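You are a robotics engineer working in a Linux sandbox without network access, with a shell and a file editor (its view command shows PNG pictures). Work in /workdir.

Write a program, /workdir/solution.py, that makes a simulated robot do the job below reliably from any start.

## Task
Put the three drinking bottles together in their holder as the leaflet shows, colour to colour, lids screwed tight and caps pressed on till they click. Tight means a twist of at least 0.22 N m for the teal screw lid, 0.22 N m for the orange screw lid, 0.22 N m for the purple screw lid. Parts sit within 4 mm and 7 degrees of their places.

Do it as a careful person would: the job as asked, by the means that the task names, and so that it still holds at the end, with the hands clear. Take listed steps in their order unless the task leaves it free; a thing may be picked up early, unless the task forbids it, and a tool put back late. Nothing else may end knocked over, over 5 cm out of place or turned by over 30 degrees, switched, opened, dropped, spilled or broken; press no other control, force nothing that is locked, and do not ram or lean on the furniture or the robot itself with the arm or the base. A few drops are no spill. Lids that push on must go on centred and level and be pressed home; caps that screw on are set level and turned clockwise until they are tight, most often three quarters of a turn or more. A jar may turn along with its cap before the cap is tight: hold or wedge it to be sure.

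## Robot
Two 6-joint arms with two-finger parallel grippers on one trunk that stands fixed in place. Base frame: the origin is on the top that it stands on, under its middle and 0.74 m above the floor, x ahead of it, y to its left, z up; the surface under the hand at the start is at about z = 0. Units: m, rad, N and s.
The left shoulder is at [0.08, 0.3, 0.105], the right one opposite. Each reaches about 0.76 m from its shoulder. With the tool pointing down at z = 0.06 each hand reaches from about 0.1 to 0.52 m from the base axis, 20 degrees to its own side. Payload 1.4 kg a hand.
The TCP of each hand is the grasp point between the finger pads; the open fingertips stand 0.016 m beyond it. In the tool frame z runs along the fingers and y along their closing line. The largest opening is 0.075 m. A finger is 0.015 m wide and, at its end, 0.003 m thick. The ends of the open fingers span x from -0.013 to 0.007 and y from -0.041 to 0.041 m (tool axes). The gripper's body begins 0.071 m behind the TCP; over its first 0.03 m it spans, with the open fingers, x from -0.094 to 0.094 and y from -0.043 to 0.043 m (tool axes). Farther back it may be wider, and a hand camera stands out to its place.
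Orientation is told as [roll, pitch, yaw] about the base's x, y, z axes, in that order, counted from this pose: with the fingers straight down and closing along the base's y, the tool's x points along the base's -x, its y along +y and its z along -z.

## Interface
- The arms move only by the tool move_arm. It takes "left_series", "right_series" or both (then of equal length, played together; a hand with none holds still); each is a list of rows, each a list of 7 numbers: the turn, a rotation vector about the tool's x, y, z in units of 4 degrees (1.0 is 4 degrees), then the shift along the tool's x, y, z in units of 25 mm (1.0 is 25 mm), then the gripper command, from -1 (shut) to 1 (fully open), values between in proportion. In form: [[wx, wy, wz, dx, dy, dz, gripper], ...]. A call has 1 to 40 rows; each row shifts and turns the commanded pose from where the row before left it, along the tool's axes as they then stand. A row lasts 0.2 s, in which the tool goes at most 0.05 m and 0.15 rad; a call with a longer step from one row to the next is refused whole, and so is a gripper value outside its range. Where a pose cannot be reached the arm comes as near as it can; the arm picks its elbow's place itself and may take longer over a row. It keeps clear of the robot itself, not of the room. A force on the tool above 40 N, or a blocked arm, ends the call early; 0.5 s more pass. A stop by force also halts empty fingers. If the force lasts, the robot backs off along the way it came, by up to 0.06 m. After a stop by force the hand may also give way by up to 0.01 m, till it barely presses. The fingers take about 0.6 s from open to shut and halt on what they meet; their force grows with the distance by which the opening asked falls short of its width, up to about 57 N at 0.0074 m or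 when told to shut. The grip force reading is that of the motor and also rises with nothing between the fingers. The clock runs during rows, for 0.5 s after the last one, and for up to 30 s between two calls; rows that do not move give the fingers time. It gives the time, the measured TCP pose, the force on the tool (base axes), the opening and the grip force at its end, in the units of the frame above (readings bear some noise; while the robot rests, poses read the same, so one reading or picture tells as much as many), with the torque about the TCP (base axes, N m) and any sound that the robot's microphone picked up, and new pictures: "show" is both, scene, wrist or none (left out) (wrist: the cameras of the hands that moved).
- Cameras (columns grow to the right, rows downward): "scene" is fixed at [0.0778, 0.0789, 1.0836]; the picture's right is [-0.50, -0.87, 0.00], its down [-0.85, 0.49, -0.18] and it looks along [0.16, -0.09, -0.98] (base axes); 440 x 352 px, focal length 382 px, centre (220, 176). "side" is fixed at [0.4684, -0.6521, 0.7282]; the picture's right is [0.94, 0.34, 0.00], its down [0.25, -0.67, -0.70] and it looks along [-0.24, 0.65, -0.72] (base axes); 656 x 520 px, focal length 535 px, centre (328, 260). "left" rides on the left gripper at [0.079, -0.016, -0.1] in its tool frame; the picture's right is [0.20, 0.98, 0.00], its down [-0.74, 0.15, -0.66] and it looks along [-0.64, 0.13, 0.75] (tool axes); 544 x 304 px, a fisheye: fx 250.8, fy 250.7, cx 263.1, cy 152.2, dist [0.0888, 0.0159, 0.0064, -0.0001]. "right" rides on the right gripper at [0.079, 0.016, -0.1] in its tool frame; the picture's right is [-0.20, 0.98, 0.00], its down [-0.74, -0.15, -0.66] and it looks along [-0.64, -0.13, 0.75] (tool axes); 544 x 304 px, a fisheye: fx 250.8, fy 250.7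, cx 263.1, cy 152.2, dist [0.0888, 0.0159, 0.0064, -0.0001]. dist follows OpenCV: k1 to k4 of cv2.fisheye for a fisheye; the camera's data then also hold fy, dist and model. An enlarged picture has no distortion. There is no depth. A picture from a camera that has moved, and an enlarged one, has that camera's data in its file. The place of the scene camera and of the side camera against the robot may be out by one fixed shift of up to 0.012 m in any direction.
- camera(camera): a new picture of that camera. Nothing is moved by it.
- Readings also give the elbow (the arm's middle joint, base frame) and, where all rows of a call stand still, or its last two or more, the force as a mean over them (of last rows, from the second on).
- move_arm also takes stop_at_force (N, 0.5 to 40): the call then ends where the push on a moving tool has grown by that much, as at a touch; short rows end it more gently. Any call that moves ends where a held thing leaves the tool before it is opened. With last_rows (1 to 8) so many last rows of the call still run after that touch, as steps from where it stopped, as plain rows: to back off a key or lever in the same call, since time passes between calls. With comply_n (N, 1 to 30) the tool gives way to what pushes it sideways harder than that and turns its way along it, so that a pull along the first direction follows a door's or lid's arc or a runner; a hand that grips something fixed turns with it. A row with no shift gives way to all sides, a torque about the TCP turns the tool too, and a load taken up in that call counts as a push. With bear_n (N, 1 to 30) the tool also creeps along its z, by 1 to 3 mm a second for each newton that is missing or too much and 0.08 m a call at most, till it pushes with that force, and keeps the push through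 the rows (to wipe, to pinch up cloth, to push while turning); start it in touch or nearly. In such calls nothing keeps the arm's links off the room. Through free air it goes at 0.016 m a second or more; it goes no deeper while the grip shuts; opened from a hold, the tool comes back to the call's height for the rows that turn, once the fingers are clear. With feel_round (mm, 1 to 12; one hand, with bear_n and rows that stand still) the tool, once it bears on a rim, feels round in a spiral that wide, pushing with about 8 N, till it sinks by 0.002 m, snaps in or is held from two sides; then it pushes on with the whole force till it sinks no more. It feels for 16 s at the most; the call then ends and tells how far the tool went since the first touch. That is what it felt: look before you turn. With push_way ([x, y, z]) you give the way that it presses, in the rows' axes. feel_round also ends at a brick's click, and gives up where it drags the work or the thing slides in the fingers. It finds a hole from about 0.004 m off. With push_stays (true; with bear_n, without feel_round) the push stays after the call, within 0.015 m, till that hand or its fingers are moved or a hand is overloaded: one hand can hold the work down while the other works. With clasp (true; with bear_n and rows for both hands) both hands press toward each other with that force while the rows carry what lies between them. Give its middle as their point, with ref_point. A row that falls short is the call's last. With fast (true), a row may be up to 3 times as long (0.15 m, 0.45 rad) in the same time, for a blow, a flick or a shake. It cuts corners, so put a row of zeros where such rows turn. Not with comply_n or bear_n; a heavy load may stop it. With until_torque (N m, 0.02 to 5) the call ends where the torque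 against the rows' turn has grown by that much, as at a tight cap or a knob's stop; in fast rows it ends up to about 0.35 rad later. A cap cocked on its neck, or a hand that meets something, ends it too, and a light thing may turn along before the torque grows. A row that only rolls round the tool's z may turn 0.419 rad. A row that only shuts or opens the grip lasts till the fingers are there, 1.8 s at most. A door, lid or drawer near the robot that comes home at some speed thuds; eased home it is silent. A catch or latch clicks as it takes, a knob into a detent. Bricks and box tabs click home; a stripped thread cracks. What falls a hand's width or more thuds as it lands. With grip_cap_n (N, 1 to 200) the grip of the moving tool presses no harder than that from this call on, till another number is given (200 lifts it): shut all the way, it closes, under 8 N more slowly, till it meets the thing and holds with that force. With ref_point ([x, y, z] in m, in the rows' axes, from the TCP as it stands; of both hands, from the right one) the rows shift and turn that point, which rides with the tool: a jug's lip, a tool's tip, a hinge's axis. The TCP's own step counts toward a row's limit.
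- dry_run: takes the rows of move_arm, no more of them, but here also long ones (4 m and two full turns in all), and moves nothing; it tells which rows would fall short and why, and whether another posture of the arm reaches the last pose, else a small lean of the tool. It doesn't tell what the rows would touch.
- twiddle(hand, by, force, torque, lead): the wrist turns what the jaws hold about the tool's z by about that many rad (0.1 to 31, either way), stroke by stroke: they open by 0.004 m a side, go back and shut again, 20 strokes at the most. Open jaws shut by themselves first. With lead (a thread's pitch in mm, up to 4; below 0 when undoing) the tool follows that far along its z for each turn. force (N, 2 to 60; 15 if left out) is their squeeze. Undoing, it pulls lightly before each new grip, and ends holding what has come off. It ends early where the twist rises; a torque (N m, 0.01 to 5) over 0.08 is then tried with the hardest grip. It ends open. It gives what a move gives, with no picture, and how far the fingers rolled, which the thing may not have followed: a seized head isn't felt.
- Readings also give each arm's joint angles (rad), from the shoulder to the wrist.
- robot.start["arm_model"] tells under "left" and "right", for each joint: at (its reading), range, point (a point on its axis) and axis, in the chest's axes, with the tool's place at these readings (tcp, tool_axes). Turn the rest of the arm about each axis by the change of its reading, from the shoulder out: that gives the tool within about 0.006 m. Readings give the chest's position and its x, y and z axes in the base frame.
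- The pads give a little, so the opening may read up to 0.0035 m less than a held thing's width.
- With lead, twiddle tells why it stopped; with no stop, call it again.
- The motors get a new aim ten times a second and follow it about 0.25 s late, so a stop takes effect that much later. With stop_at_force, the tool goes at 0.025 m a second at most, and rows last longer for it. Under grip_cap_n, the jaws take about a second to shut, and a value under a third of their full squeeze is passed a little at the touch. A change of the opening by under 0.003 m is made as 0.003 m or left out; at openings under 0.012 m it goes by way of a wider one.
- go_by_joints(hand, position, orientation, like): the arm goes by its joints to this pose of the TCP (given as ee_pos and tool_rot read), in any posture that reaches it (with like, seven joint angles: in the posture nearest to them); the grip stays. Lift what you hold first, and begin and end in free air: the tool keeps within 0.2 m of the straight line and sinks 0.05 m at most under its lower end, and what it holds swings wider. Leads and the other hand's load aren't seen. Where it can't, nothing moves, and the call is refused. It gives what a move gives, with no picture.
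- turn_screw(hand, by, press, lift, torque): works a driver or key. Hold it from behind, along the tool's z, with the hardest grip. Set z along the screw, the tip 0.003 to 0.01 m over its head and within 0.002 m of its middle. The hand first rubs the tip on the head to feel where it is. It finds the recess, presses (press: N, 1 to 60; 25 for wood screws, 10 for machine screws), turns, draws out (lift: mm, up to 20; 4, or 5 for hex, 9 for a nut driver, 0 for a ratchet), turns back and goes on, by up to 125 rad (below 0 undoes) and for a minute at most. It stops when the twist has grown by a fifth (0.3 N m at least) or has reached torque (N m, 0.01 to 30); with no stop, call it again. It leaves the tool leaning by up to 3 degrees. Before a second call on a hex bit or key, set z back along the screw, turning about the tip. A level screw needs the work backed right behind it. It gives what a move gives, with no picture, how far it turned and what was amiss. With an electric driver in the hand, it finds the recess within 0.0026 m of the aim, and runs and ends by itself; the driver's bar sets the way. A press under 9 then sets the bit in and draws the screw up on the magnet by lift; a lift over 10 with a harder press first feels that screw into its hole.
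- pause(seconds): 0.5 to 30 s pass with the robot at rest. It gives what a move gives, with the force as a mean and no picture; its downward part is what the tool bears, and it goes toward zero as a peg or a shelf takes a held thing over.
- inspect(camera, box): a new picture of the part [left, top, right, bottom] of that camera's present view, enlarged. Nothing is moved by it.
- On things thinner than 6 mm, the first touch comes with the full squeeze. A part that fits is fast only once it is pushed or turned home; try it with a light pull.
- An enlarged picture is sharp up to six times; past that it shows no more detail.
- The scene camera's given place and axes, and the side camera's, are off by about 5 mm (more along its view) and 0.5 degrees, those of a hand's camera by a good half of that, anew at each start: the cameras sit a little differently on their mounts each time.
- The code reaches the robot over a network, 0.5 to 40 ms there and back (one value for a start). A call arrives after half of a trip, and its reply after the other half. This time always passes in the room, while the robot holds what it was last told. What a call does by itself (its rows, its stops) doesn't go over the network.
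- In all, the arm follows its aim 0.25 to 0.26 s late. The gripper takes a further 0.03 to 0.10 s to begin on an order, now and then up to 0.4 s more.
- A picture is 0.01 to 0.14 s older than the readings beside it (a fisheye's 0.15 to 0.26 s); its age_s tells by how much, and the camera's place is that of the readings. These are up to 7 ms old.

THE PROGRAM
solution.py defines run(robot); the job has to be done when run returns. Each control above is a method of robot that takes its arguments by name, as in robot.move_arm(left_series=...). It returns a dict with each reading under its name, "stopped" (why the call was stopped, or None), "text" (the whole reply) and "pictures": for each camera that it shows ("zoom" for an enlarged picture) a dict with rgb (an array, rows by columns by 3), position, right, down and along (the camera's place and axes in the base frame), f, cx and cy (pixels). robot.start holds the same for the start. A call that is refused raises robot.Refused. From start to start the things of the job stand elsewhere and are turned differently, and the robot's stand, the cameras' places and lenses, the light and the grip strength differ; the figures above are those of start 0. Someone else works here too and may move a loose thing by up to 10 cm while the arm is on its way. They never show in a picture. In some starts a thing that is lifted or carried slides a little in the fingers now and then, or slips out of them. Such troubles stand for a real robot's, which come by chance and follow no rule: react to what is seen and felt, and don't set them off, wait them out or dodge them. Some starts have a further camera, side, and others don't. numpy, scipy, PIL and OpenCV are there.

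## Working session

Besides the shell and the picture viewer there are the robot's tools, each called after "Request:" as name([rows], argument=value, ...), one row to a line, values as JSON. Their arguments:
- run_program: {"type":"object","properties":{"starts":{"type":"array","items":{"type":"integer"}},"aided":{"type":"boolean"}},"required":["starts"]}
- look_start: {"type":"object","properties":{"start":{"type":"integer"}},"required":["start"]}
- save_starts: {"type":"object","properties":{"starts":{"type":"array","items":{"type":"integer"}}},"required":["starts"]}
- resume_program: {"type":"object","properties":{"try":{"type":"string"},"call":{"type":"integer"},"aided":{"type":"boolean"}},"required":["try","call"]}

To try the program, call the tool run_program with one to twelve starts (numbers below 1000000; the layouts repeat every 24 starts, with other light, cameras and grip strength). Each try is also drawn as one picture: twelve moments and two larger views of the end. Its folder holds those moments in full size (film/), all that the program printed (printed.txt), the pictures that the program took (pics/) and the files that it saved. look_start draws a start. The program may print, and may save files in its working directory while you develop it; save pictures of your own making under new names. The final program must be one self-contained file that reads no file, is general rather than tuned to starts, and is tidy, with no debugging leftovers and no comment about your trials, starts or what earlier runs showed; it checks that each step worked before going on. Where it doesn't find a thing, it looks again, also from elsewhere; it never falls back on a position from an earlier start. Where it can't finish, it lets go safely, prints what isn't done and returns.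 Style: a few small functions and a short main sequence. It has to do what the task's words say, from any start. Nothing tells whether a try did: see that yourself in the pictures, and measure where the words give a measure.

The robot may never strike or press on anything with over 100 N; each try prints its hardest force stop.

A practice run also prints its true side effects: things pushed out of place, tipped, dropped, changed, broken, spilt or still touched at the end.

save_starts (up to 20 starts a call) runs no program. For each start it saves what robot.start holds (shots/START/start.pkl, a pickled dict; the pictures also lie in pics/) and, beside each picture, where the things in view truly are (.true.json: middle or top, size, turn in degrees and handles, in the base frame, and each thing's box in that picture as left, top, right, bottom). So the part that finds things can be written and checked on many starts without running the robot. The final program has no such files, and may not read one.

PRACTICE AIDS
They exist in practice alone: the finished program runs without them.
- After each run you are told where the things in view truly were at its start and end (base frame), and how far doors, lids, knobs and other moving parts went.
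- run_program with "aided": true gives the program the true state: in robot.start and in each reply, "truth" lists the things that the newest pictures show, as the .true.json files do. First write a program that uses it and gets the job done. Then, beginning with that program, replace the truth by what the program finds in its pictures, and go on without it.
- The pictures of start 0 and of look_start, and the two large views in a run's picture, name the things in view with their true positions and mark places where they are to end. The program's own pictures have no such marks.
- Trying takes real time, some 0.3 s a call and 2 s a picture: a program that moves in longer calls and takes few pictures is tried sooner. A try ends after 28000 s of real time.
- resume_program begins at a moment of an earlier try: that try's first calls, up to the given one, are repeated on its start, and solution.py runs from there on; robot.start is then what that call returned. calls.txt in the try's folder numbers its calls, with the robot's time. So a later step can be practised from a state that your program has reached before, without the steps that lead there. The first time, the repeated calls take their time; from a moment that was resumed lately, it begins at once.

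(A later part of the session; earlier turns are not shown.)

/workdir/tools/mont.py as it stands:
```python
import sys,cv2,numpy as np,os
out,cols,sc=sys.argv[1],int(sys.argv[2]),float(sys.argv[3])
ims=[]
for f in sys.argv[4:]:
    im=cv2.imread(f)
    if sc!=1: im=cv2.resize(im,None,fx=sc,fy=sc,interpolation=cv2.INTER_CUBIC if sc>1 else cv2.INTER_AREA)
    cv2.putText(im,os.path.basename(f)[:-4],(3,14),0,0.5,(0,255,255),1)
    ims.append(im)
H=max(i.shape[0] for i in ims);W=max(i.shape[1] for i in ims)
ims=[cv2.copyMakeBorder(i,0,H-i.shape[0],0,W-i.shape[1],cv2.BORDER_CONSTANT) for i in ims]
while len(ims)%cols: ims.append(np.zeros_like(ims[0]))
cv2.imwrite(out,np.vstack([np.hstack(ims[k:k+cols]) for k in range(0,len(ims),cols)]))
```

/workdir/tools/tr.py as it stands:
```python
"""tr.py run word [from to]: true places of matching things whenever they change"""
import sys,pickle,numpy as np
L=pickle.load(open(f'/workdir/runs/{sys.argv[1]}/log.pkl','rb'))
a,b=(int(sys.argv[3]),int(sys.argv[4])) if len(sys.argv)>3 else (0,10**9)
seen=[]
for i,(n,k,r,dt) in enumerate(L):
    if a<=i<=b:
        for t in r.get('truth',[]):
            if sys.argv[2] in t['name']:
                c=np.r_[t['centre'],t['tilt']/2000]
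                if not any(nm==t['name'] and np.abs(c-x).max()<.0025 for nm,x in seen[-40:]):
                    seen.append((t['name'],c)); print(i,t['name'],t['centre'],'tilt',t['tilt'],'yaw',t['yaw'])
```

Request:
run_program(starts=[48,50,56,59,62,69,58,49,67,66,55,61], aided=true)

```text
start 48: the program ran to its end; ended at 1254 s after 1028 calls; force stops 0; side effects: none; picture: runs/035_start48/film.png
truly, at the start (base frame, m): teal drinking bottle middle [0.395, 0.193, 0.065], turned 21.0 degrees; white fruit basket middle [0.22, 0.459, 0.037], turned -73.0 degrees; white straw middle [0.46, -0.206, 0.083], turned -90.0 degrees; orange drinking bottle middle [0.166, 0.126, 0.029], turned 93.0 degrees; white fruit basket middle [0.242, 0.305, 0.045], turned 57.0 degrees; white straw middle [0.46, -0.282, 0.083], turned -90.0 degrees; purple drinking bottle middle [0.494, 0.091, 0.029], turned 176.0 degrees; white fruit basket middle [0.499, 0.399, 0.045], turned -85.0 degrees; white straw middle [0.46, -0.358, 0.083], turned -90.0 degrees; teal screw lid middle [0.354, -0.354, 0.026], turned 180.0 degrees; teal dust cap middle [0.251, -0.355, 0.026], turned 26.0 degrees; orange screw lid middle [0.364, -0.197, 0.026], turned 145.0 degrees; orange dust cap middle [0.21, -0.2, 0.022], turned -46.0 degrees; purple screw lid middle [0.373, -0.282, 0.026], turned -90.0 degrees; purple dust cap middle [0.172, -0.287, 0.018], turned -92.0 degrees; grey bottle board middle [0.368, 0.298, 0.025], turned -90.0 degrees
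truly, at the end (base frame, m): teal drinking bottle middle [0.35, 0.094, 0.065], turned -170.0 degrees; white fruit basket middle [0.35, -0.077, 0.097], turned -6.0 degrees; white straw middle [0.35, -0.077, 0.093], turned -41.0 degrees; orange drinking bottle middle [0.351, 0.009, 0.065], turned 22.0 degrees; white fruit basket middle [0.35, 0.094, 0.097], turned -150.0 degrees; white straw middle [0.35, 0.094, 0.093], turned -98.0 degrees; purple drinking bottle middle [0.35, -0.077, 0.065], turned 25.0 degrees; white fruit basket middle [0.351, 0.009, 0.097], turned 53.0 degrees; white straw middle [0.351, 0.009, 0.093], turned -12.0 degrees; teal screw lid middle [0.35, 0.094, 0.128], turned 18.0 degrees; teal dust cap middle [0.35, 0.094, 0.158], turned 128.0 degrees; orange screw lid middle [0.351, 0.009, 0.128], turned -19.0 degrees; orange dust cap middle [0.351, 0.009, 0.158], turned 2.0 degrees; purple screw lid middle [0.35, -0.077, 0.128], turned 131.0 degrees; purple dust cap middle [0.35, -0.077, 0.158], turned 30.0 degrees; yellow tube plug middle [0.197, -0.662, 0.008], turned -90.0 degrees
All three bottles are put together.

start 50: the program ran to its end; ended at 1485 s after 1054 calls; force stops 0; side effects: none; picture: runs/035_start50/film.png
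truly, at the start (base frame, m): teal drinking bottle middle [0.383, 0.354, 0.065], turned 36.0 degrees; white fruit basket middle [0.275, 0.514, 0.037], turned -124.0 degrees; white straw middle [0.46, -0.151, 0.083], turned -89.0 degrees; orange drinking bottle middle [0.525, 0.138, 0.029], turned 174.0 degrees; white fruit basket middle [0.306, 0.348, 0.045], turned -90.0 degrees; white straw middle [0.46, -0.228, 0.083], turned -89.0 degrees; purple drinking bottle middle [0.424, 0.454, 0.065], turned 25.0 degrees; white fruit basket middle [0.248, 0.235, 0.045], turned 6.0 degrees; white straw middle [0.461, -0.304, 0.083], turned -90.0 degrees; teal screw lid middle [0.32, -0.268, 0.026], turned -49.0 degrees; teal dust cap middle [0.221, -0.337, 0.022], turned 103.0 degrees; orange screw lid middle [0.52, -0.287, 0.024], turned 158.0 degrees; orange dust cap middle [0.235, -0.211, 0.026], turned -172.0 degrees; purple screw lid middle [0.363, -0.165, 0.026], turned -59.0 degrees; purple dust cap middle [0.283, -0.154, 0.026], turned -89.0 degrees; grey straw board middle [0.368, -0.229, 0.027], turned -89.0 degrees
truly, at the end (base frame, m): teal drinking bottle middle [0.35, 0.143, 0.065], turned 138.0 degrees; white fruit basket middle [0.35, 0.143, 0.097], turned -53.0 degrees; white straw middle [0.35, 0.144, 0.093], turned -48.0 degrees; orange drinking bottle middle [0.35, 0.057, 0.065], turned 142.0 degrees; white fruit basket middle [0.351, 0.057, 0.097], turned 60.0 degrees; white straw middle [0.351, 0.057, 0.093], turned -48.0 degrees; purple drinking bottle middle [0.349, -0.028, 0.065], turned 171.0 degrees; white fruit basket middle [0.349, -0.028, 0.097], turned -162.0 degrees; teal screw lid middle [0.35, 0.143, 0.128], turned 155.0 degrees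; teal dust cap middle [0.35, 0.143, 0.158], turned 128.0 degrees; orange screw lid middle [0.35, 0.057, 0.128], turned 55.0 degrees; orange dust cap middle [0.35, 0.057, 0.158], turned -138.0 degrees; purple screw lid middle [0.349, -0.028, 0.128], turned 161.0 degrees; purple dust cap middle [0.349, -0.028, 0.158], turned -78.0 degrees; yellow tube plug middle [0.197, -0.612, 0.008], turned -90.0 degrees; yellow tube middle [0.085, -0.652, 0.004]
All three bottles are put together.

start 56: the program ran to its end; ended at 1512 s after 1169 calls; force stops 0; side effects: none; picture: runs/035_start56/film.png
truly, at the start (base frame, m): teal drinking bottle middle [0.474, 0.299, 0.065], turned 81.0 degrees; white fruit basket middle [0.294, 0.455, 0.037], turned -177.0 degrees; white straw middle [0.46, -0.206, 0.083], turned -90.0 degrees; orange drinking bottle middle [0.381, 0.209, 0.065], turned -121.0 degrees; white fruit basket middle [0.188, 0.423, 0.037], turned -139.0 degrees; white straw middle [0.46, -0.282, 0.083], turned -90.0 degrees; purple drinking bottle middle [0.453, 0.406, 0.065], turned 83.0 degrees; white fruit basket middle [0.157, 0.141, 0.022], turned 99.0 degrees; white straw middle [0.46, -0.358, 0.083], turned -90.0 degrees; teal screw lid middle [0.386, -0.385, 0.026], turned 119.0 degrees; teal dust cap middle [0.177, -0.314, 0.018], turned -161.0 degrees; orange screw lid middle [0.411, -0.213, 0.026], turned -93.0 degrees; orange dust cap middle [0.259, -0.318, 0.026], turned -64.0 degrees; purple screw lid middle [0.373, -0.282, 0.026], turned -90.0 degrees; purple dust cap middle [0.161, -0.231, 0.018], turned -125.0 degrees; grey straw board middle [0.368, -0.282, 0.027], turned -90.0 degrees
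truly, at the end (base frame, m): teal drinking bottle middle [0.351, 0.095, 0.065], turned -91.0 degrees; white fruit basket middle [0.351, 0.094, 0.097], turned -37.0 degrees; white straw middle [0.351, -0.078, 0.093], turned -123.0 degrees; orange drinking bottle middle [0.351, 0.008, 0.065], turned 69.0 degrees; white fruit basket middle [0.35, -0.078, 0.097], turned -43.0 degrees; white straw middle [0.351, 0.094, 0.093], turned -87.0 degrees; purple drinking bottle middle [0.35, -0.078, 0.065], turned -113.0 degrees; white fruit basket middle [0.351, 0.008, 0.097], turned 79.0 degrees; white straw middle [0.351, 0.009, 0.093], turned -4.0 degrees; teal screw lid middle [0.351, 0.095, 0.128], turned 25.0 degrees; teal dust cap middle [0.351, 0.095, 0.158], turned -7.0 degrees; orange screw lid middle [0.351, 0.008, 0.128], turned 140.0 degrees; orange dust cap middle [0.351, 0.008, 0.158], turned 15.0 degrees; purple screw lid middle [0.35, -0.078, 0.128], turned 163.0 degrees; purple dust cap middle [0.35, -0.078, 0.158], turned 175.0 degrees; yellow tube plug middle [0.197, -0.662, 0.008], turned -90.0 degrees
Trouble: no free way for the left arm.
Trouble: the purple cap has turned in the fingers.
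Trouble: the purple cap lies otherwise than it seemed.
All three bottles are put together.

start 59: the program ran to its end; ended at 1479 s after 1174 calls; force stops 0; side effects: none; picture: runs/035_start59/film.png
truly, at the start (base frame, m): teal drinking bottle middle [0.372, 0.493, 0.065], turned -179.0 degrees; white fruit basket middle [0.219, 0.51, 0.037], turned 1.0 degrees; white straw middle [0.472, -0.089, 0.083], turned -92.0 degrees; orange drinking bottle middle [0.475, 0.311, 0.065], turned -26.0 degrees; white fruit basket middle [0.242, 0.388, 0.045], turned 122.0 degrees; white straw middle [0.47, -0.165, 0.083], turned -92.0 degrees; purple drinking bottle middle [0.587, 0.345, 0.028], turned 83.0 degrees; white fruit basket middle [0.358, 0.35, 0.045], turned 157.0 degrees; white straw middle [0.467, -0.241, 0.083], turned -91.0 degrees; teal screw lid middle [0.32, -0.246, 0.026], turned -86.0 degrees; teal dust cap middle [0.198, -0.281, 0.018], turned -86.0 degrees; orange screw lid middle [0.395, -0.276, 0.026], turned -5.0 degrees; orange dust cap middle [0.157, -0.212, 0.018], turned -127.0 degrees; purple screw lid middle [0.383, -0.162, 0.026], turned -92.0 degrees; purple dust cap middle [0.159, -0.11, 0.018], turned 36.0 degrees; grey straw board middle [0.378, -0.162, 0.027], turned -92.0 degrees
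truly, at the end (base frame, m): teal drinking bottle middle [0.35, 0.194, 0.065], turned -55.0 degrees; white fruit basket middle [0.35, 0.194, 0.097], turned 118.0 degrees; white straw middle [0.35, 0.022, 0.093], turned -117.0 degrees; orange drinking bottle middle [0.35, 0.108, 0.065], turned 133.0 degrees; white fruit basket middle [0.35, 0.023, 0.097], turned -100.0 degrees; white straw middle [0.35, 0.108, 0.093], turned -88.0 degrees; purple drinking bottle middle [0.35, 0.023, 0.065], turned 28.0 degrees; white fruit basket middle [0.35, 0.108, 0.097], turned -52.0 degrees; teal screw lid middle [0.35, 0.194, 0.128], turned 147.0 degrees; teal dust cap middle [0.35, 0.194, 0.158], turned -15.0 degrees; orange screw lid middle [0.35, 0.108, 0.128], turned -130.0 degrees; orange dust cap middle [0.35, 0.108, 0.158], turned 59.0 degrees; purple screw lid middle [0.35, 0.023, 0.128], turned 150.0 degrees; purple dust cap middle [0.35, 0.023, 0.158], turned 78.0 degrees; yellow tube plug middle [0.197, -0.562, 0.008], turned -90.0 degrees; yellow tube middle [0.085, -0.602, 0.004]
Trouble: the left arm cannot follow a straight line.
Trouble: the left arm cannot follow a straight line.
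Trouble: the orange cap has turned in the fingers.
Trouble: the left arm did not get there: stopped in row 12 (left hand): the held thing left the tool; the commanded pose is now the measured one.
All three bottles are put together.

start 62: the program ran to its end; ended at 1337 s after 1067 calls; force stops 0; side effects: none; picture: runs/035_start62/film.png
truly, at the start (base frame, m): teal drinking bottle middle [0.428, 0.398, 0.065], turned -90.0 degrees; white fruit basket middle [0.182, 0.509, 0.037], turned -168.0 degrees; white straw middle [0.46, -0.106, 0.083], turned -90.0 degrees; orange drinking bottle middle [0.501, 0.507, 0.065], turned -3.0 degrees; white fruit basket middle [0.247, 0.388, 0.045], turned -77.0 degrees; white straw middle [0.46, -0.182, 0.083], turned -90.0 degrees; purple drinking bottle middle [0.463, 0.587, 0.028], turned -105.0 degrees; white fruit basket middle [0.436, 0.301, 0.045], turned -56.0 degrees; white straw middle [0.46, -0.258, 0.083], turned -90.0 degrees; teal screw lid middle [0.375, -0.307, 0.024], turned 140.0 degrees; teal dust cap middle [0.129, -0.228, 0.018], turned -180.0 degrees; orange screw lid middle [0.373, -0.092, 0.026], turned -118.0 degrees; orange dust cap middle [0.147, -0.14, 0.018], turned 98.0 degrees; purple screw lid middle [0.344, -0.207, 0.026], turned -173.0 degrees; purple dust cap middle [0.272, -0.231, 0.026], turned 94.0 degrees; grey straw board middle [0.368, -0.182, 0.027], turned -90.0 degrees
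truly, at the end (base frame, m): teal drinking bottle middle [0.351, 0.195, 0.065], turned 83.0 degrees; white fruit basket middle [0.35, 0.195, 0.097], turned -63.0 degrees; white straw middle [0.35, 0.024, 0.093], turned -72.0 degrees; orange drinking bottle middle [0.351, 0.109, 0.065], turned 55.0 degrees; white fruit basket middle [0.351, 0.109, 0.097], turned -27.0 degrees; purple drinking bottle middle [0.35, 0.023, 0.065], turned -111.0 degrees; white fruit basket middle [0.35, 0.023, 0.097], turned 93.0 degrees; white straw middle [0.351, 0.109, 0.093], turned -34.0 degrees; teal screw lid middle [0.351, 0.195, 0.128], turned 58.0 degrees; teal dust cap middle [0.351, 0.195, 0.158], turned -108.0 degrees; orange screw lid middle [0.351, 0.109, 0.128], turned 28.0 degrees; orange dust cap middle [0.351, 0.109, 0.158], turned 178.0 degrees; purple screw lid middle [0.35, 0.023, 0.128], turned 42.0 degrees; purple dust cap middle [0.35, 0.023, 0.158], turned 143.0 degrees; yellow tube plug middle [0.197, -0.562, 0.008], turned -90.0 degrees; yellow tube middle [0.085, -0.602, 0.004]
Trouble: the hand met something on its way to the teal cap.
All three bottles are put together.

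start 69: the program crashed; ended at 842 s after 706 calls; force stops 1, the hardest at 40 N; side effects: none; picture: runs/035_start69/film.png
truly, at the start (base frame, m): teal drinking bottle middle [0.438, 0.202, 0.065], turned -88.0 degrees; white fruit basket middle [0.267, 0.37, 0.037], turned -154.0 degrees; white straw middle [0.46, -0.306, 0.083], turned -90.0 degrees; orange drinking bottle middle [0.595, 0.191, 0.029], turned 88.0 degrees; white fruit basket middle [0.261, 0.256, 0.045], turned -135.0 degrees; white straw middle [0.46, -0.382, 0.083], turned -90.0 degrees; purple drinking bottle middle [0.494, 0.304, 0.065], turned 84.0 degrees; white fruit basket middle [0.367, 0.11, 0.045], turned -34.0 degrees; white straw middle [0.46, -0.458, 0.083], turned -90.0 degrees; teal screw lid middle [0.367, -0.504, 0.025], turned 20.0 degrees; teal dust cap middle [0.22, -0.433, 0.024], turned 154.0 degrees; orange screw lid middle [0.373, -0.306, 0.026], turned -90.0 degrees; orange dust cap middle [0.155, -0.468, 0.018], turned 26.0 degrees; purple screw lid middle [0.373, -0.382, 0.026], turned -90.0 degrees; purple dust cap middle [0.294, -0.425, 0.026], turned 103.0 degrees; grey bottle board middle [0.378, 0.199, 0.025], turned -88.0 degrees
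truly, at the end (base frame, m): teal drinking bottle middle [0.351, -0.007, 0.065], turned 167.0 degrees; white fruit basket middle [0.35, -0.093, 0.097], turned 104.0 degrees; white straw middle [0.46, -0.306, 0.083], turned -90.0 degrees; orange drinking bottle middle [0.351, -0.092, 0.065], turned 139.0 degrees; white fruit basket middle [0.351, -0.006, 0.097], turned 151.0 degrees; white straw middle [0.46, -0.382, 0.083], turned -90.0 degrees; purple drinking bottle middle [0.35, -0.179, 0.065], turned 27.0 degrees; white fruit basket middle [0.35, -0.179, 0.097], turned -60.0 degrees; white straw middle [0.46, -0.458, 0.083], turned -90.0 degrees; teal screw lid middle [0.351, -0.007, 0.128], turned 48.0 degrees; teal dust cap middle [0.22, -0.433, 0.024], turned 154.0 degrees; orange screw lid middle [0.373, -0.306, 0.026], turned -90.0 degrees; orange dust cap middle [0.155, -0.468, 0.018], turned 26.0 degrees; purple screw lid middle [0.373, -0.382, 0.026], turned -90.0 degrees; purple dust cap middle [0.294, -0.425, 0.026], turned 103.0 degrees; wooden bottle holder middle [0.34, -0.092, 0.017], turned -90.0 degrees
ble: the teal lid or a thing beside it does not show where it was.
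Trouble: the teal lid or a thing beside it does not show where it was.
Trouble: the teal lid or a thing beside it does not show where it was.
Trouble: the teal lid or a thing beside it does not show where it was.
Trouble: the teal lid or a thing beside it does not show where it was.
Trouble: the teal lid or a thing beside it does not show where it was.
Trouble: the teal lid or a thing beside it does not show where it was.
Trouble: the teal lid or a thing beside it does not show where it was.
Trouble: the teal lid or a thing beside it does not show where it was.
Trouble: the teal lid or a thing beside it does not show where it was.
Trouble: the teal lid or a thing beside it does not show where it was.
Traceback (most recent call last):
  File "solution.py", line 1839, in attempt
    action(world, *arguments)
    ~~~~~~^^^^^^^^^^^^^^^^^^^
  File "solution.py", line 1829, in advance
    {"lid": screw_tight, "cap": press_again}.get(kind, lambda *_: None)(world, placed)
    ~~~~~~~~~~~~~~~~~~~~~~~~~~~~~~~~~~~~~~~~~~~~~~~~~~~~~~~~~~~~~~~~~~~^^^^^^^^^^^^^^^
  File "solution.py", line 1718, in screw_tight
    reach_for(world, arm, lid, bottle, stroke[0])
    ~~~~~~~~~^^^^^^^^^^^^^^^^^^^^^^^^^^^^^^^^^^^^
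  File "solution.py", line 1487, in reach_for
    raise Trouble(f"the {part.name} or a thing beside it does not show where it was")
<run_path>.Trouble: the teal lid or a thing beside it does not show where it was

During handling of the above exception, another exception occurred:

Traceback (most recent call last):
  File "solution.py", line 1952, in run
    assemble(world)
    ~~~~~~~~^^^^^^^
  File "solution.py", line 1869, in assemble
    attempt(world, advance, kind, [place for place in places if place.is_open()])
    ~~~~~~~^^^^^^^^^^^^^^^^^^^^^^^^^^^^^^^^^^^^^^^^^^^^^^^^^^^^^^^^^^^^^^^^^^^^^^
  File "solution.py", line 1843, in attempt
    note("TROUBLE", trouble)
    ~~~~^^^^^^^^^^^^^^^^^^^^
  File "solution.py", line 1887, in note
    if ROBOT.troubles > MAX_TROUBLES: print(*a, file=LOG, flush=True); raise SystemError('too many troubles')
                                                                       ^^^^^^^^^^^^^^^^^^^^^^^^^^^^^^^^^^^^^^
SystemError: too many troubles

start 58: the program ran to its end; ended at 1379 s after 1058 calls; force stops 0; side effects: none; picture: runs/035_start58/film.png
truly, at the start (base frame, m): teal drinking bottle middle [0.592, 0.399, 0.029], turned 78.0 degrees; white fruit basket middle [0.17, 0.515, 0.037], turned -47.0 degrees; white straw middle [0.468, -0.058, 0.083], turned -87.0 degrees; orange drinking bottle middle [0.448, 0.246, 0.029], turned -1.0 degrees; white fruit basket middle [0.256, 0.453, 0.045], turned -77.0 degrees; white straw middle [0.472, -0.134, 0.083], turned -87.0 degrees; purple drinking bottle middle [0.252, 0.346, 0.065], turned -30.0 degrees; white fruit basket middle [0.345, 0.348, 0.045], turned 164.0 degrees; white straw middle [0.475, -0.21, 0.083], turned -87.0 degrees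; teal screw lid middle [0.307, -0.031, 0.026], turned 93.0 degrees; teal dust cap middle [0.144, -0.164, 0.018], turned -12.0 degrees; orange screw lid middle [0.381, -0.062, 0.026], turned -87.0 degrees; orange dust cap middle [0.279, -0.181, 0.026], turned -170.0 degrees; purple screw lid middle [0.385, -0.138, 0.026], turned -87.0 degrees; purple dust cap middle [0.276, -0.108, 0.026], turned -46.0 degrees; wooden bottle holder middle [0.34, 0.158, 0.017], turned -90.0 degrees
truly, at the end (base frame, m): teal drinking bottle middle [0.351, 0.244, 0.065], turned -18.0 degrees; white fruit basket middle [0.35, 0.158, 0.097], turned 5.0 degrees; white straw middle [0.35, 0.073, 0.093], turned -68.0 degrees; orange drinking bottle middle [0.351, 0.158, 0.065], turned 119.0 degrees; white fruit basket middle [0.352, 0.244, 0.097], turned 42.0 degrees; white straw middle [0.351, 0.158, 0.093], turned -76.0 degrees; purple drinking bottle middle [0.35, 0.073, 0.065], turned 139.0 degrees; white fruit basket middle [0.35, 0.073, 0.097], turned -28.0 degrees; white straw middle [0.352, 0.244, 0.093], turned -38.0 degrees; teal screw lid middle [0.351, 0.244, 0.128], turned -100.0 degrees; teal dust cap middle [0.351, 0.244, 0.158], turned 120.0 degrees; orange screw lid middle [0.351, 0.158, 0.128], turned 35.0 degrees; orange dust cap middle [0.351, 0.158, 0.158], turned -129.0 degrees; purple screw lid middle [0.35, 0.073, 0.128], turned 147.0 degrees; purple dust cap middle [0.35, 0.073, 0.158], turned -19.0 degrees; yellow tube plug middle [0.197, -0.512, 0.008], turned -90.0 degrees
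Trouble: the basket or a thing beside it does not show where it was.
All three bottles are put together.

start 49: the program ran to its end; ended at 1233 s after 1014 calls; force stops 0; side effects: none; picture: runs/035_start49/film.png
truly, at the start (base frame, m): teal drinking bottle middle [0.59, 0.396, 0.029], turned -97.0 degrees; white fruit basket middle [0.285, 0.609, 0.037], turned -16.0 degrees; white straw middle [0.46, -0.056, 0.083], turned -90.0 degrees; orange drinking bottle middle [0.428, 0.372, 0.065], turned -90.0 degrees; white fruit basket middle [0.189, 0.395, 0.037], turned 34.0 degrees; white straw middle [0.46, -0.132, 0.083], turned -90.0 degrees; purple drinking bottle middle [0.488, 0.559, 0.065], turned -147.0 degrees; white fruit basket middle [0.279, 0.337, 0.045], turned -32.0 degrees; white straw middle [0.46, -0.208, 0.083], turned -90.0 degrees; teal screw lid middle [0.373, -0.208, 0.026], turned -90.0 degrees; teal dust cap middle [0.288, -0.264, 0.022], turned -107.0 degrees; orange screw lid middle [0.405, -0.048, 0.026], turned -84.0 degrees; orange dust cap middle [0.241, -0.137, 0.026], turned 93.0 degrees; purple screw lid middle [0.373, -0.132, 0.026], turned -90.0 degrees; purple dust cap middle [0.255, -0.055, 0.026], turned 139.0 degrees; grey straw board middle [0.368, -0.132, 0.027], turned -90.0 degrees
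truly, at the end (base frame, m): teal drinking bottle middle [0.351, 0.243, 0.065], turned -34.0 degrees; white fruit basket middle [0.35, 0.072, 0.097], turned 116.0 degrees; white straw middle [0.349, 0.072, 0.093], turned -26.0 degrees; orange drinking bottle middle [0.351, 0.157, 0.065], turned -5.0 degrees; white fruit basket middle [0.351, 0.243, 0.097], turned 87.0 degrees; white straw middle [0.352, 0.243, 0.093], turned -71.0 degrees; purple drinking bottle middle [0.35, 0.072, 0.065], turned -1.0 degrees; white fruit basket middle [0.351, 0.157, 0.097], turned 89.0 degrees; teal screw lid middle [0.351, 0.243, 0.128], turned 81.0 degrees; teal dust cap middle [0.351, 0.243, 0.158], turned -94.0 degrees; orange screw lid middle [0.351, 0.157, 0.128], turned 111.0 degrees; orange dust cap middle [0.351, 0.157, 0.158], turned 133.0 degrees; purple screw lid middle [0.35, 0.072, 0.128], turned 137.0 degrees; purple dust cap middle [0.35, 0.072, 0.158], turned 166.0 degrees; yellow tube middle [0.085, -0.552, 0.004]; yellow tube plug middle [0.197, -0.512, 0.008], turned -90.0 degrees
All three bottles are put together.

start 67: the program ran to its end; ended at 1387 s after 1098 calls; force stops 0; side effects: none; picture: runs/035_start67/film.png
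truly, at the start (base frame, m): teal drinking bottle middle [0.378, 0.398, 0.065], turned -90.0 degrees; white fruit basket middle [0.237, 0.56, 0.037], turned 169.0 degrees; white straw middle [0.41, -0.106, 0.083], turned -90.0 degrees; orange drinking bottle middle [0.336, 0.301, 0.065], turned -106.0 degrees; white fruit basket middle [0.125, 0.42, 0.037], turned 76.0 degrees; white straw middle [0.41, -0.182, 0.083], turned -90.0 degrees; purple drinking bottle middle [0.403, 0.604, 0.029], turned 4.0 degrees; white fruit basket middle [0.52, 0.386, 0.022], turned 51.0 degrees; white straw middle [0.41, -0.258, 0.083], turned -90.0 degrees; teal screw lid middle [0.277, -0.308, 0.024], turned -76.0 degrees; teal dust cap middle [0.217, -0.185, 0.026], turned 153.0 degrees; orange screw lid middle [0.323, -0.106, 0.026], turned -90.0 degrees; orange dust cap middle [0.003, -0.178, 0.018], turned 89.0 degrees; purple screw lid middle [0.323, -0.182, 0.026], turned -90.0 degrees; purple dust cap middle [0.245, -0.121, 0.026], turned -170.0 degrees; grey straw board middle [0.318, -0.182, 0.027], turned -90.0 degrees
truly, at the end (base frame, m): teal drinking bottle middle [0.3, 0.195, 0.065], turned 85.0 degrees; white fruit basket middle [0.3, 0.195, 0.097], turned -61.0 degrees; white straw middle [0.301, 0.109, 0.093], turned -56.0 degrees; orange drinking bottle middle [0.301, 0.108, 0.065], turned 67.0 degrees; white fruit basket middle [0.301, 0.108, 0.097], turned -113.0 degrees; purple drinking bottle middle [0.299, 0.022, 0.065], turned 125.0 degrees; white fruit basket middle [0.299, 0.022, 0.097], turned -137.0 degrees; teal screw lid middle [0.3, 0.195, 0.128], turned -92.0 degrees; teal dust cap middle [0.3, 0.195, 0.158], turned -158.0 degrees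; orange screw lid middle [0.301, 0.108, 0.128], turned 156.0 degrees; orange dust cap middle [0.301, 0.108, 0.158], turned -72.0 degrees; purple screw lid middle [0.299, 0.022, 0.128], turned 135.0 degrees; purple dust cap middle [0.299, 0.022, 0.158], turned -151.0 degrees; yellow tube plug middle [0.147, -0.562, 0.008], turned -90.0 degrees; yellow tube middle [0.035, -0.602, 0.004]; yellow tube plug middle [0.147, -0.642, 0.008], turned -90.0 degrees
All three bottles are put together.

start 66: the program ran to its end; ended at 1323 s after 1056 calls; force stops 0; side effects: none; picture: runs/035_start66/film.png
truly, at the start (base frame, m): teal drinking bottle middle [0.395, 0.379, 0.065], turned -8.0 degrees; white fruit basket middle [0.27, 0.528, 0.037], turned -36.0 degrees; white straw middle [0.46, -0.152, 0.083], turned -90.0 degrees; orange drinking bottle middle [0.484, 0.25, 0.065], turned -156.0 degrees; white fruit basket middle [0.232, 0.309, 0.045], turned -133.0 degrees; white straw middle [0.46, -0.228, 0.083], turned -89.0 degrees; purple drinking bottle middle [0.404, 0.552, 0.029], turned -171.0 degrees; white fruit basket middle [0.335, 0.236, 0.045], turned 169.0 degrees; white straw middle [0.462, -0.303, 0.083], turned -90.0 degrees; teal screw lid middle [0.353, -0.317, 0.026], turned 112.0 degrees; teal dust cap middle [0.298, -0.241, 0.026], turned -171.0 degrees; orange screw lid middle [0.405, -0.147, 0.026], turned 81.0 degrees; orange dust cap middle [0.231, -0.391, 0.018], turned -15.0 degrees; purple screw lid middle [0.373, -0.229, 0.026], turned -89.0 degrees; purple dust cap middle [0.185, -0.167, 0.018], turned -95.0 degrees; grey bottle board middle [0.368, 0.348, 0.025], turned -90.0 degrees
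truly, at the end (base frame, m): teal drinking bottle middle [0.35, 0.145, 0.065], turned 128.0 degrees; white fruit basket middle [0.35, 0.144, 0.097], turned 61.0 degrees; white straw middle [0.351, 0.059, 0.093], turned -26.0 degrees; orange drinking bottle middle [0.35, 0.059, 0.065], turned -5.0 degrees; white fruit basket middle [0.35, 0.059, 0.097], turned 38.0 degrees; white straw middle [0.35, -0.028, 0.093], turned -56.0 degrees; purple drinking bottle middle [0.35, -0.029, 0.065], turned -25.0 degrees; white fruit basket middle [0.35, -0.028, 0.097], turned -16.0 degrees; white straw middle [0.351, 0.145, 0.093], turned -18.0 degrees; teal screw lid middle [0.35, 0.145, 0.128], turned -23.0 degrees; teal dust cap middle [0.35, 0.145, 0.158], turned -85.0 degrees; orange screw lid middle [0.35, 0.059, 0.128], turned -64.0 degrees; orange dust cap middle [0.35, 0.059, 0.158], turned 92.0 degrees; purple screw lid middle [0.35, -0.029, 0.128], turned 145.0 degrees; purple dust cap middle [0.35, -0.029, 0.158], turned -69.0 degrees; yellow tube plug middle [0.197, -0.612, 0.008], turned -90.0 degrees
All three bottles are put together.

start 55: the program ran to its end; ended at 1316 s after 1007 calls; force stops 0; side effects: none; picture: runs/035_start55/film.png
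truly, at the start (base frame, m): teal drinking bottle middle [0.368, 0.458, 0.065], turned 177.0 degrees; white fruit basket middle [0.265, 0.63, 0.037], turned -90.0 degrees; white straw middle [0.401, 0.007, 0.083], turned -87.0 degrees; orange drinking bottle middle [0.465, 0.3, 0.029], turned -177.0 degrees; white fruit basket middle [0.193, 0.589, 0.045], turned -177.0 degrees; white straw middle [0.405, -0.069, 0.083], turned -87.0 degrees; purple drinking bottle middle [0.357, 0.598, 0.065], turned 103.0 degrees; white fruit basket middle [0.197, 0.296, 0.021], turned -178.0 degrees; white straw middle [0.409, -0.145, 0.083], turned -87.0 degrees; teal screw lid middle [0.467, -0.126, 0.024], turned 15.0 degrees; teal dust cap middle [0.178, -0.212, 0.022], turned -66.0 degrees; orange screw lid middle [0.339, 0.015, 0.026], turned -154.0 degrees; orange dust cap middle [0.229, -0.078, 0.026], turned -87.0 degrees; purple screw lid middle [0.343, -0.079, 0.026], turned 90.0 degrees; purple dust cap middle [0.181, -0.025, 0.026], turned -10.0 degrees; wooden bottle holder middle [0.29, 0.208, 0.017], turned -90.0 degrees
truly, at the end (base frame, m): teal drinking bottle middle [0.301, 0.294, 0.065], turned 12.0 degrees; white fruit basket middle [0.301, 0.208, 0.097], turned 50.0 degrees; white straw middle [0.3, 0.123, 0.093], turned -67.0 degrees; orange drinking bottle middle [0.301, 0.209, 0.065], turned 80.0 degrees; white fruit basket middle [0.3, 0.123, 0.097], turned -143.0 degrees; white straw middle [0.302, 0.293, 0.093], turned -67.0 degrees; purple drinking bottle middle [0.3, 0.122, 0.065], turned 159.0 degrees; white fruit basket middle [0.301, 0.293, 0.097], turned 121.0 degrees; white straw middle [0.301, 0.209, 0.093], turned -32.0 degrees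; teal screw lid middle [0.301, 0.294, 0.128], turned -55.0 degrees; teal dust cap middle [0.301, 0.294, 0.158], turned -3.0 degrees; orange screw lid middle [0.301, 0.209, 0.128], turned 129.0 degrees; orange dust cap middle [0.301, 0.209, 0.158], turned -46.0 degrees; purple screw lid middle [0.3, 0.122, 0.128], turned -123.0 degrees; purple dust cap middle [0.3, 0.122, 0.158], turned 23.0 degrees; yellow tube plug middle [0.147, -0.462, 0.008], turned -90.0 degrees
All three bottles are put together.

start 61: the program ran to its end; ended at 1279 s after 1035 calls; force stops 0; side effects: none; picture: runs/035_start61/film.png
truly, at the start (base frame, m): teal drinking bottle middle [0.419, 0.403, 0.065], turned -89.0 degrees; white fruit basket middle [0.234, 0.358, 0.045], turned 118.0 degrees; white straw middle [0.461, -0.111, 0.083], turned -87.0 degrees; orange drinking bottle middle [0.452, 0.291, 0.065], turned 18.0 degrees; white fruit basket middle [0.23, 0.439, 0.045], turned -88.0 degrees; white straw middle [0.465, -0.187, 0.083], turned -87.0 degrees; purple drinking bottle middle [0.584, 0.405, 0.029], turned -98.0 degrees; white fruit basket middle [0.227, 0.266, 0.037], turned 67.0 degrees; white straw middle [0.468, -0.263, 0.083], turned -87.0 degrees; teal screw lid middle [0.381, -0.267, 0.026], turned -87.0 degrees; teal dust cap middle [0.298, -0.123, 0.026], turned -155.0 degrees; orange screw lid middle [0.397, -0.107, 0.026], turned 26.0 degrees; orange dust cap middle [0.248, -0.281, 0.026], turned -157.0 degrees; purple screw lid middle [0.378, -0.191, 0.026], turned -87.0 degrees; purple dust cap middle [0.156, -0.107, 0.018], turned 174.0 degrees; grey straw board middle [0.373, -0.191, 0.027], turned -87.0 degrees
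truly, at the end (base frame, m): teal drinking bottle middle [0.35, 0.194, 0.065], turned 4.0 degrees; white fruit basket middle [0.35, 0.194, 0.097], turned -172.0 degrees; white straw middle [0.35, 0.023, 0.093], turned -69.0 degrees; orange drinking bottle middle [0.351, 0.109, 0.065], turned 132.0 degrees; white fruit basket middle [0.35, 0.023, 0.097], turned 18.0 degrees; purple drinking bottle middle [0.35, 0.023, 0.065], turned 29.0 degrees; white fruit basket middle [0.351, 0.108, 0.097], turned -172.0 degrees; teal screw lid middle [0.35, 0.194, 0.128], turned 71.0 degrees; teal dust cap middle [0.35, 0.194, 0.158], turned -114.0 degrees; orange screw lid middle [0.351, 0.109, 0.128], turned 147.0 degrees; orange dust cap middle [0.351, 0.109, 0.158], turned -64.0 degrees; purple screw lid middle [0.35, 0.023, 0.128], turned 144.0 degrees; purple dust cap middle [0.35, 0.023, 0.158], turned -152.0 degrees; yellow tube middle [0.085, -0.602, 0.004]; yellow tube plug middle [0.197, -0.562, 0.008], turned -90.0 degrees; yellow tube plug middle [0.197, -0.642, 0.008], turned -90.0 degrees
All three bottles are put together.
```

```bash
cd /workdir; grep -n -E "TROUBLE|plan|stroke|twist|confirm" runs/035_start69/notes.txt | cut -c1-170 | tail -42 | head -32; n=$(grep -m1 TROUBLE runs/035_start69/notes.txt | awk -F'[][]' '{print $2}'); awk -F'[][]' -v n=$n '$2>=n-8 && $2<=n+45' runs/035_start69/notes.txt | cut -c1-260
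```

```text
326:[364] plan teal lid 0.19220153118162855 right [-0.4256  0.6369 -0.6428  0.      0.      0.021 ] [ 0.0121 -0.2684  0.9632  0.3664 -0.4969  0.0088]
361:[397] confirm teal lid True [0.2931 8.7571 0.375 ] [('teal screw lid', [0.35, -0.007, 0.138], 122.0, 0), ('orange screw lid', [0.373, -0.306, 0.026], -90.0, 0), ('pur
365:[407] stroke left 12 [ 0.3413 -0.0224 -0.9397]
377:[419] twist 0.0 0.041
383:[425] twist 0.23 0.05
388:[430] twist 0.46 0.072
393:[435] twist 0.69 0.037
398:[440] twist 0.92 0.03
403:[445] twist 1.15 0.078
409:[451] twist 1.38 0.03
417:[459] twist 1.6 0.078
422:[464] twist 1.83 0.091
427:[469] twist 2.06 0.055
432:[474] twist 2.29 0.079
439:[481] twist 2.52 0.031
445:[487] twist 2.75 0.056
450:[492] twist 2.98 0.472
455:[497] TROUBLE the stroke was stopped: stopped in row 6 (left hand): the force on the tool passed its limit at 40 N (the readings are from after the stop); the command
461:[511] stroke left 12 [ 0.3413 -0.0224 -0.9397]
466:[516] TROUBLE the teal lid or a thing beside it does not show where it was
471:[529] stroke left 12 [ 0.3413 -0.0224 -0.9397]
476:[534] TROUBLE the teal lid or a thing beside it does not show where it was
480:[546] stroke left 12 [ 0.3413 -0.0224 -0.9397]
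485:[551] TROUBLE the teal lid or a thing beside it does not show where it was
489:[563] stroke left 12 [ 0.3413 -0.0224 -0.9397]
494:[568] TROUBLE the teal lid or a thing beside it does not show where it was
499:[581] stroke left 12 [ 0.3413 -0.0224 -0.9397]
504:[586] TROUBLE the teal lid or a thing beside it does not show where it was
509:[599] stroke left 12 [ 0.3413 -0.0224 -0.9397]
514:[604] TROUBLE the teal lid or a thing beside it does not show where it was
518:[616] stroke left 12 [ 0.3413 -0.0224 -0.9397]
523:[621] TROUBLE the teal lid or a thing beside it does not show where it was
[489]   move left 12 err [0.7 0.1 0.2] [-0.1 -0.4  0.4] F [-0.6, 0.7, -1.3] T [-0.03, -0.01, -0.02] w 0.0714  
[490] width 0.056 49.7
[491]   move left 12 err [ -3.4   2.4 -12.4] [2.1 1.6 2.7] F [-2.4, 0.6, 27.8] T [-0.09, -0.11, 0.48] w 0.056 push 
[492]   move left 1 err [ 0.6  1.  -1.3] [0.2 0.2 0.5] F [-2.7, 1.9, 0.7] T [-0.05, -0.08, 0.08] w 0.056 push 
[492] twist 2.98 0.472
[494]   move left 12 err [-0.3 -0.2  1. ] [0.  0.2 0.2] F [-1.0, 0.4, -0.5] T [-0.03, 0.02, -0.04] w 0.071  
[495] width 0.055 50.3
[496]   move left 12 err [ 1.1  0.3 -2.5] [-3.6  1.1 74.9] F [1.7, -1.5, 3.7] T [0.12, 0.05, 0.02] w 0.0544 push ['stopped in row 6 (left hand): the force on the tool passed its limit at 40 N (the readings are from after the ']
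[497]   move left 1 err [0.3 0.3 0.2] [ 0.  -0.1  0. ] F [1.2, -0.6, 3.7] T [0.11, 0.02, 0.04] w 0.0544 push 
[497] TROUBLE the stroke was stopped: stopped in row 6 (left hand): the force on the tool passed its limit at 40 N (the readings are from after the stop); the commanded pose is now the measured one
[499]   move left 2 err [ -2.7   5.2 -10.2] [ 1.7  1.8 -0.4] F [-4.8, 6.5, -5.0] T [-0.07, -0.03, -0.05] w 0.0714  
[500]   move left 2 err [-0.4 -2.   2.1] [-0.5 -0.  -0.2] F [-0.1, 0.7, -0.9] T [-0.02, 0.0, -0.03] w 0.0714  
[501] checkpoint lid_501
[502]   move left 23 err [-1.6  1.   1.6] [0.4 0.1 0.1] F [0.1, 0.3, 0.3] T [-0.01, 0.0, 0.02] w 0.0714  
[511]   see scene H:81 tB:77 oB:86 pB:74 K:56 K:57 oL:36 pL:70 S:72 S:56 S:61 tC:81 oC:70 pC:86 U:72 U:71
[511] stroke left 12 [ 0.3413 -0.0224 -0.9397]
[513]   move left 24 err [-1.3 -1.1  3.5] [-0.3 -0.2 -0.2] F [-2.4, 2.7, -2.2] T [-0.01, 0.01, -0.04] w 0.0714  
[514]   see hand tB:51 tL!:28
[515]   see scene H:75 oB:76 K:60 tL:hid
[516]   see hand tB:69 oB:75 pB:56 K:55 K:48 tL!:25 oL:64 S:57 U:66 U:47
[516] TROUBLE the teal lid or a thing beside it does not show where it was
[518] checkpoint lid_518
[519]   move left 22 err [ 0.9 -0.6  0.8] [0.6 0.1 0.2] F [0.3, -0.7, 0.6] T [0.0, 0.02, 0.05] w 0.0714  
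[528]   see scene H:81 tB:78 oB:86 pB:76 K:56 K:57 oL:36 pL:71 S:72 S:64 S:62 tC:80 oC:71 pC:86 U:73 U:70
[529]   move left 1 err [-0.5 -0.2 -0.3] [0.  0.1 0.3] F [1.4, 0.2, 1.0] T [-0.05, 0.0, 0.02] w 0.0714  
[529] stroke left 12 [ 0.3413 -0.0224 -0.9397]
[531]   move left 22 err [-2.2 -3.   2.9] [-0.6 -0.1 -0.2] F [0.0, -0.2, 0.6] T [0.01, 0.01, -0.01] w 0.0714  
[532]   see hand tB:52 tL!:28
[533]   see scene H:76 oB:76 K:60 tL:hid
[534]   see hand tB:63 oB:76 pB:58 K:54 K:49 tL!:23 oL:64 S:50 U:66 U:50
[534] TROUBLE the teal lid or a thing beside it does not show where it was
[536] checkpoint lid_536
[537]   move left 23 err [-0.2  1.2  1.3] [ 0.6  0.1 -0.3] F [1.5, 0.6, 2.2] T [0.03, 0.02, 0.0] w 0.0714  
```

```bash
cd /workdir; for s in 56 59 62; do echo == $s; grep -E "TROUBLE|plan|set aside|found" runs/035_start$s/notes.txt | cut -c1-190 | grep -B2 -A2 TROUBLE; done
```

```text
== 56
[896] plan orange cap 0.7861052461564593 right [-0.4157  0.2778 -0.866   0.      0.      0.029 ] [ 0.0081  0.0019  1.      0.2599 -0.3181  0.0042]
[941] plan purple cap 2.5457584744429544 left [-0.2843  0.5765 -0.766   0.002  -0.004   0.0284] [-0.0849  0.14    0.9865  0.1638 -0.2338  0.0061]
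[942] TROUBLE no free way for the left arm
[953] plan purple cap 3.321718193284323 left [-0.5051  0.5759 -0.6428  0.0035 -0.004   0.0335] [-0.0848  0.1399  0.9865  0.1638 -0.2338  0.006 ]
[966] TROUBLE the purple cap has turned in the fingers
[977] set aside [[-0.6084 -0.7936  0.    ]
[999]   found pC[ 0.224 -0.137  0.023]z-0.04 lost missing
--
[1041] plan teal cap 0.9523731072693571 left [ 0.3354 -0.0667 -0.9397 -0.0023  0.0005  0.0296] [-0.1243 -0.0184  0.9921  0.2056 -0.0598  0.0014]
[1090] plan purple cap 1.5859802544300734 left [-0.2066  0.6087 -0.766   0.0014 -0.0043  0.0344] [ 0.0198 -0.0152  0.9997  0.2291 -0.1389  0.0017]
[1094] TROUBLE the purple cap lies otherwise than it seemed
[1106] plan purple cap 29.154110425559182 right [ 0.7644  0.0501  0.6428 -0.0057  0.0056  0.0085] [-0.0066 -0.0028 -1.      0.2284 -0.1432  0.0374]
[1116] set aside [[-0.6697  0.7427  0.    ]
== 59
[942] plan purple cap 0.650907283973204 left [-0.0975  0.4904 -0.866   0.      0.      0.029 ] [-0.0023  0.0155  0.9999  0.1557 -0.1092  0.0022]
[991] plan teal cap 0.9301735903660786 left [-0.0975  0.4904 -0.866   0.      0.      0.029 ] [-0.0372  0.1783  0.9833  0.197  -0.2864 -0.0008]
[995] TROUBLE the left arm cannot follow a straight line
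[1019] plan teal cap 1.1144741117091022 left [-0.042   0.6414 -0.766   0.      0.      0.029 ] [ 0.0115  0.0045  0.9999  0.1951 -0.2798  0.0031]
[1066] plan orange cap 1.7469643275205122 left [ 0.5765  0.2843 -0.766  -0.004  -0.002   0.0284] [-0.0264  0.095   0.9951  0.1555 -0.2136  0.0021]
[1070] TROUBLE the left arm cannot follow a straight line
[1083] plan orange cap 3.089917197783876 left [ 0.6369  0.4256 -0.6428 -0.0045 -0.003   0.0335] [ 0.0167  0.0025  0.9999  0.153  -0.2108  0.0026]
[1111] TROUBLE the orange cap has turned in the fingers
[1115] TROUBLE the left arm did not get there: stopped in row 12 (left hand): the held thing left the tool; the commanded pose is now the measured one
[1127]   found oC[0.254 0.414 0.022]z1.00 lost missing
[1131] plan orange cap 1.7589009482994618 left [-0.3354 -0.0667 -0.9397  0.      0.      0.029 ] [0.0161 0.0003 0.9999 0.2539 0.4118 0.0089]
== 62
[934] plan orange cap 0.9451156176667164 left [ 0.2066  0.6087 -0.766   0.      0.      0.029 ] [ 0.0184  0.0042  0.9998  0.1433 -0.1375  0.0058]
[979] plan teal cap 10.414952918296036 right [-0.    -0.    -1.     0.     0.     0.036] [ 0.0185  0.0027  0.9998  0.1256 -0.2257  0.0048]
[987] TROUBLE the hand met something on its way to the teal cap
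[1004] plan teal cap 10.910821134067428 right [ 0.1733 -0.0114 -0.9848 -0.0012  0.0001  0.0359] [ 0.0196  0.0028  0.9998  0.1256 -0.2259  0.0046]
[1014] set aside [[0.     0.     1.    ]
```

```bash
cd /workdir; python tools/tr.py 035_start69 "teal screw" | tail -8; awk -F'[][]' '$2>=396 && $2<=418' runs/035_start69/notes.txt | grep -E "see|confirm" | cut -c1-200; cd runs/035_start69/ov; python /workdir/tools/mont.py /workdir/view/m.png 3 0.7 0411.jpg 0414.jpg 0511.jpg 0514.jpg 0516.jpg 0532.jpg 2>&1 | tail -1; ls | sed -n '/04[01]/p' | tr '\n' ' '
```

```text
383 teal screw lid [0.351, -0.007, 0.151] tilt 0 yaw 122.0
386 teal screw lid [0.35, -0.007, 0.147] tilt 0 yaw 122.0
387 teal screw lid [0.35, -0.007, 0.144] tilt 0 yaw 122.0
388 teal screw lid [0.351, -0.007, 0.141] tilt 0 yaw 122.0
392 teal screw lid [0.351, -0.006, 0.138] tilt 0 yaw 122.0
429 teal screw lid [0.349, -0.006, 0.135] tilt 0 yaw -125.0
458 teal screw lid [0.349, -0.006, 0.132] tilt 0 yaw -176.0
480 teal screw lid [0.35, -0.006, 0.129] tilt 0 yaw -146.0
[396]   see hand tB:75 tL:87
[397]   see scene H:81 oB:76 K:59 tL:68
[397] confirm teal lid True [0.2931 8.7571 0.375 ] [('teal screw lid', [0.35, -0.007, 0.138], 122.0, 0), ('orange screw lid', [0.373, -0.306, 0.026], -90.0, 0), ('purple screw lid', [0.373, -0.382, 0.
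[407]   see scene H:80 tB:78 oB:86 pB:75 K:56 K:57 tL:65 oL:35 pL:71 S:73 S:55 S:62 tC:80 oC:69 pC:86 U:72 U:70
[410]   see hand tB:84 tL:75
[411]   see scene H:74 oB:76 K:61
[413]   see hand tB:78 tL:77
[414]   see scene H:70 oB:77 K:61
0407.jpg 0410.jpg 0411.jpg 0413.jpg 0414.jpg 
```

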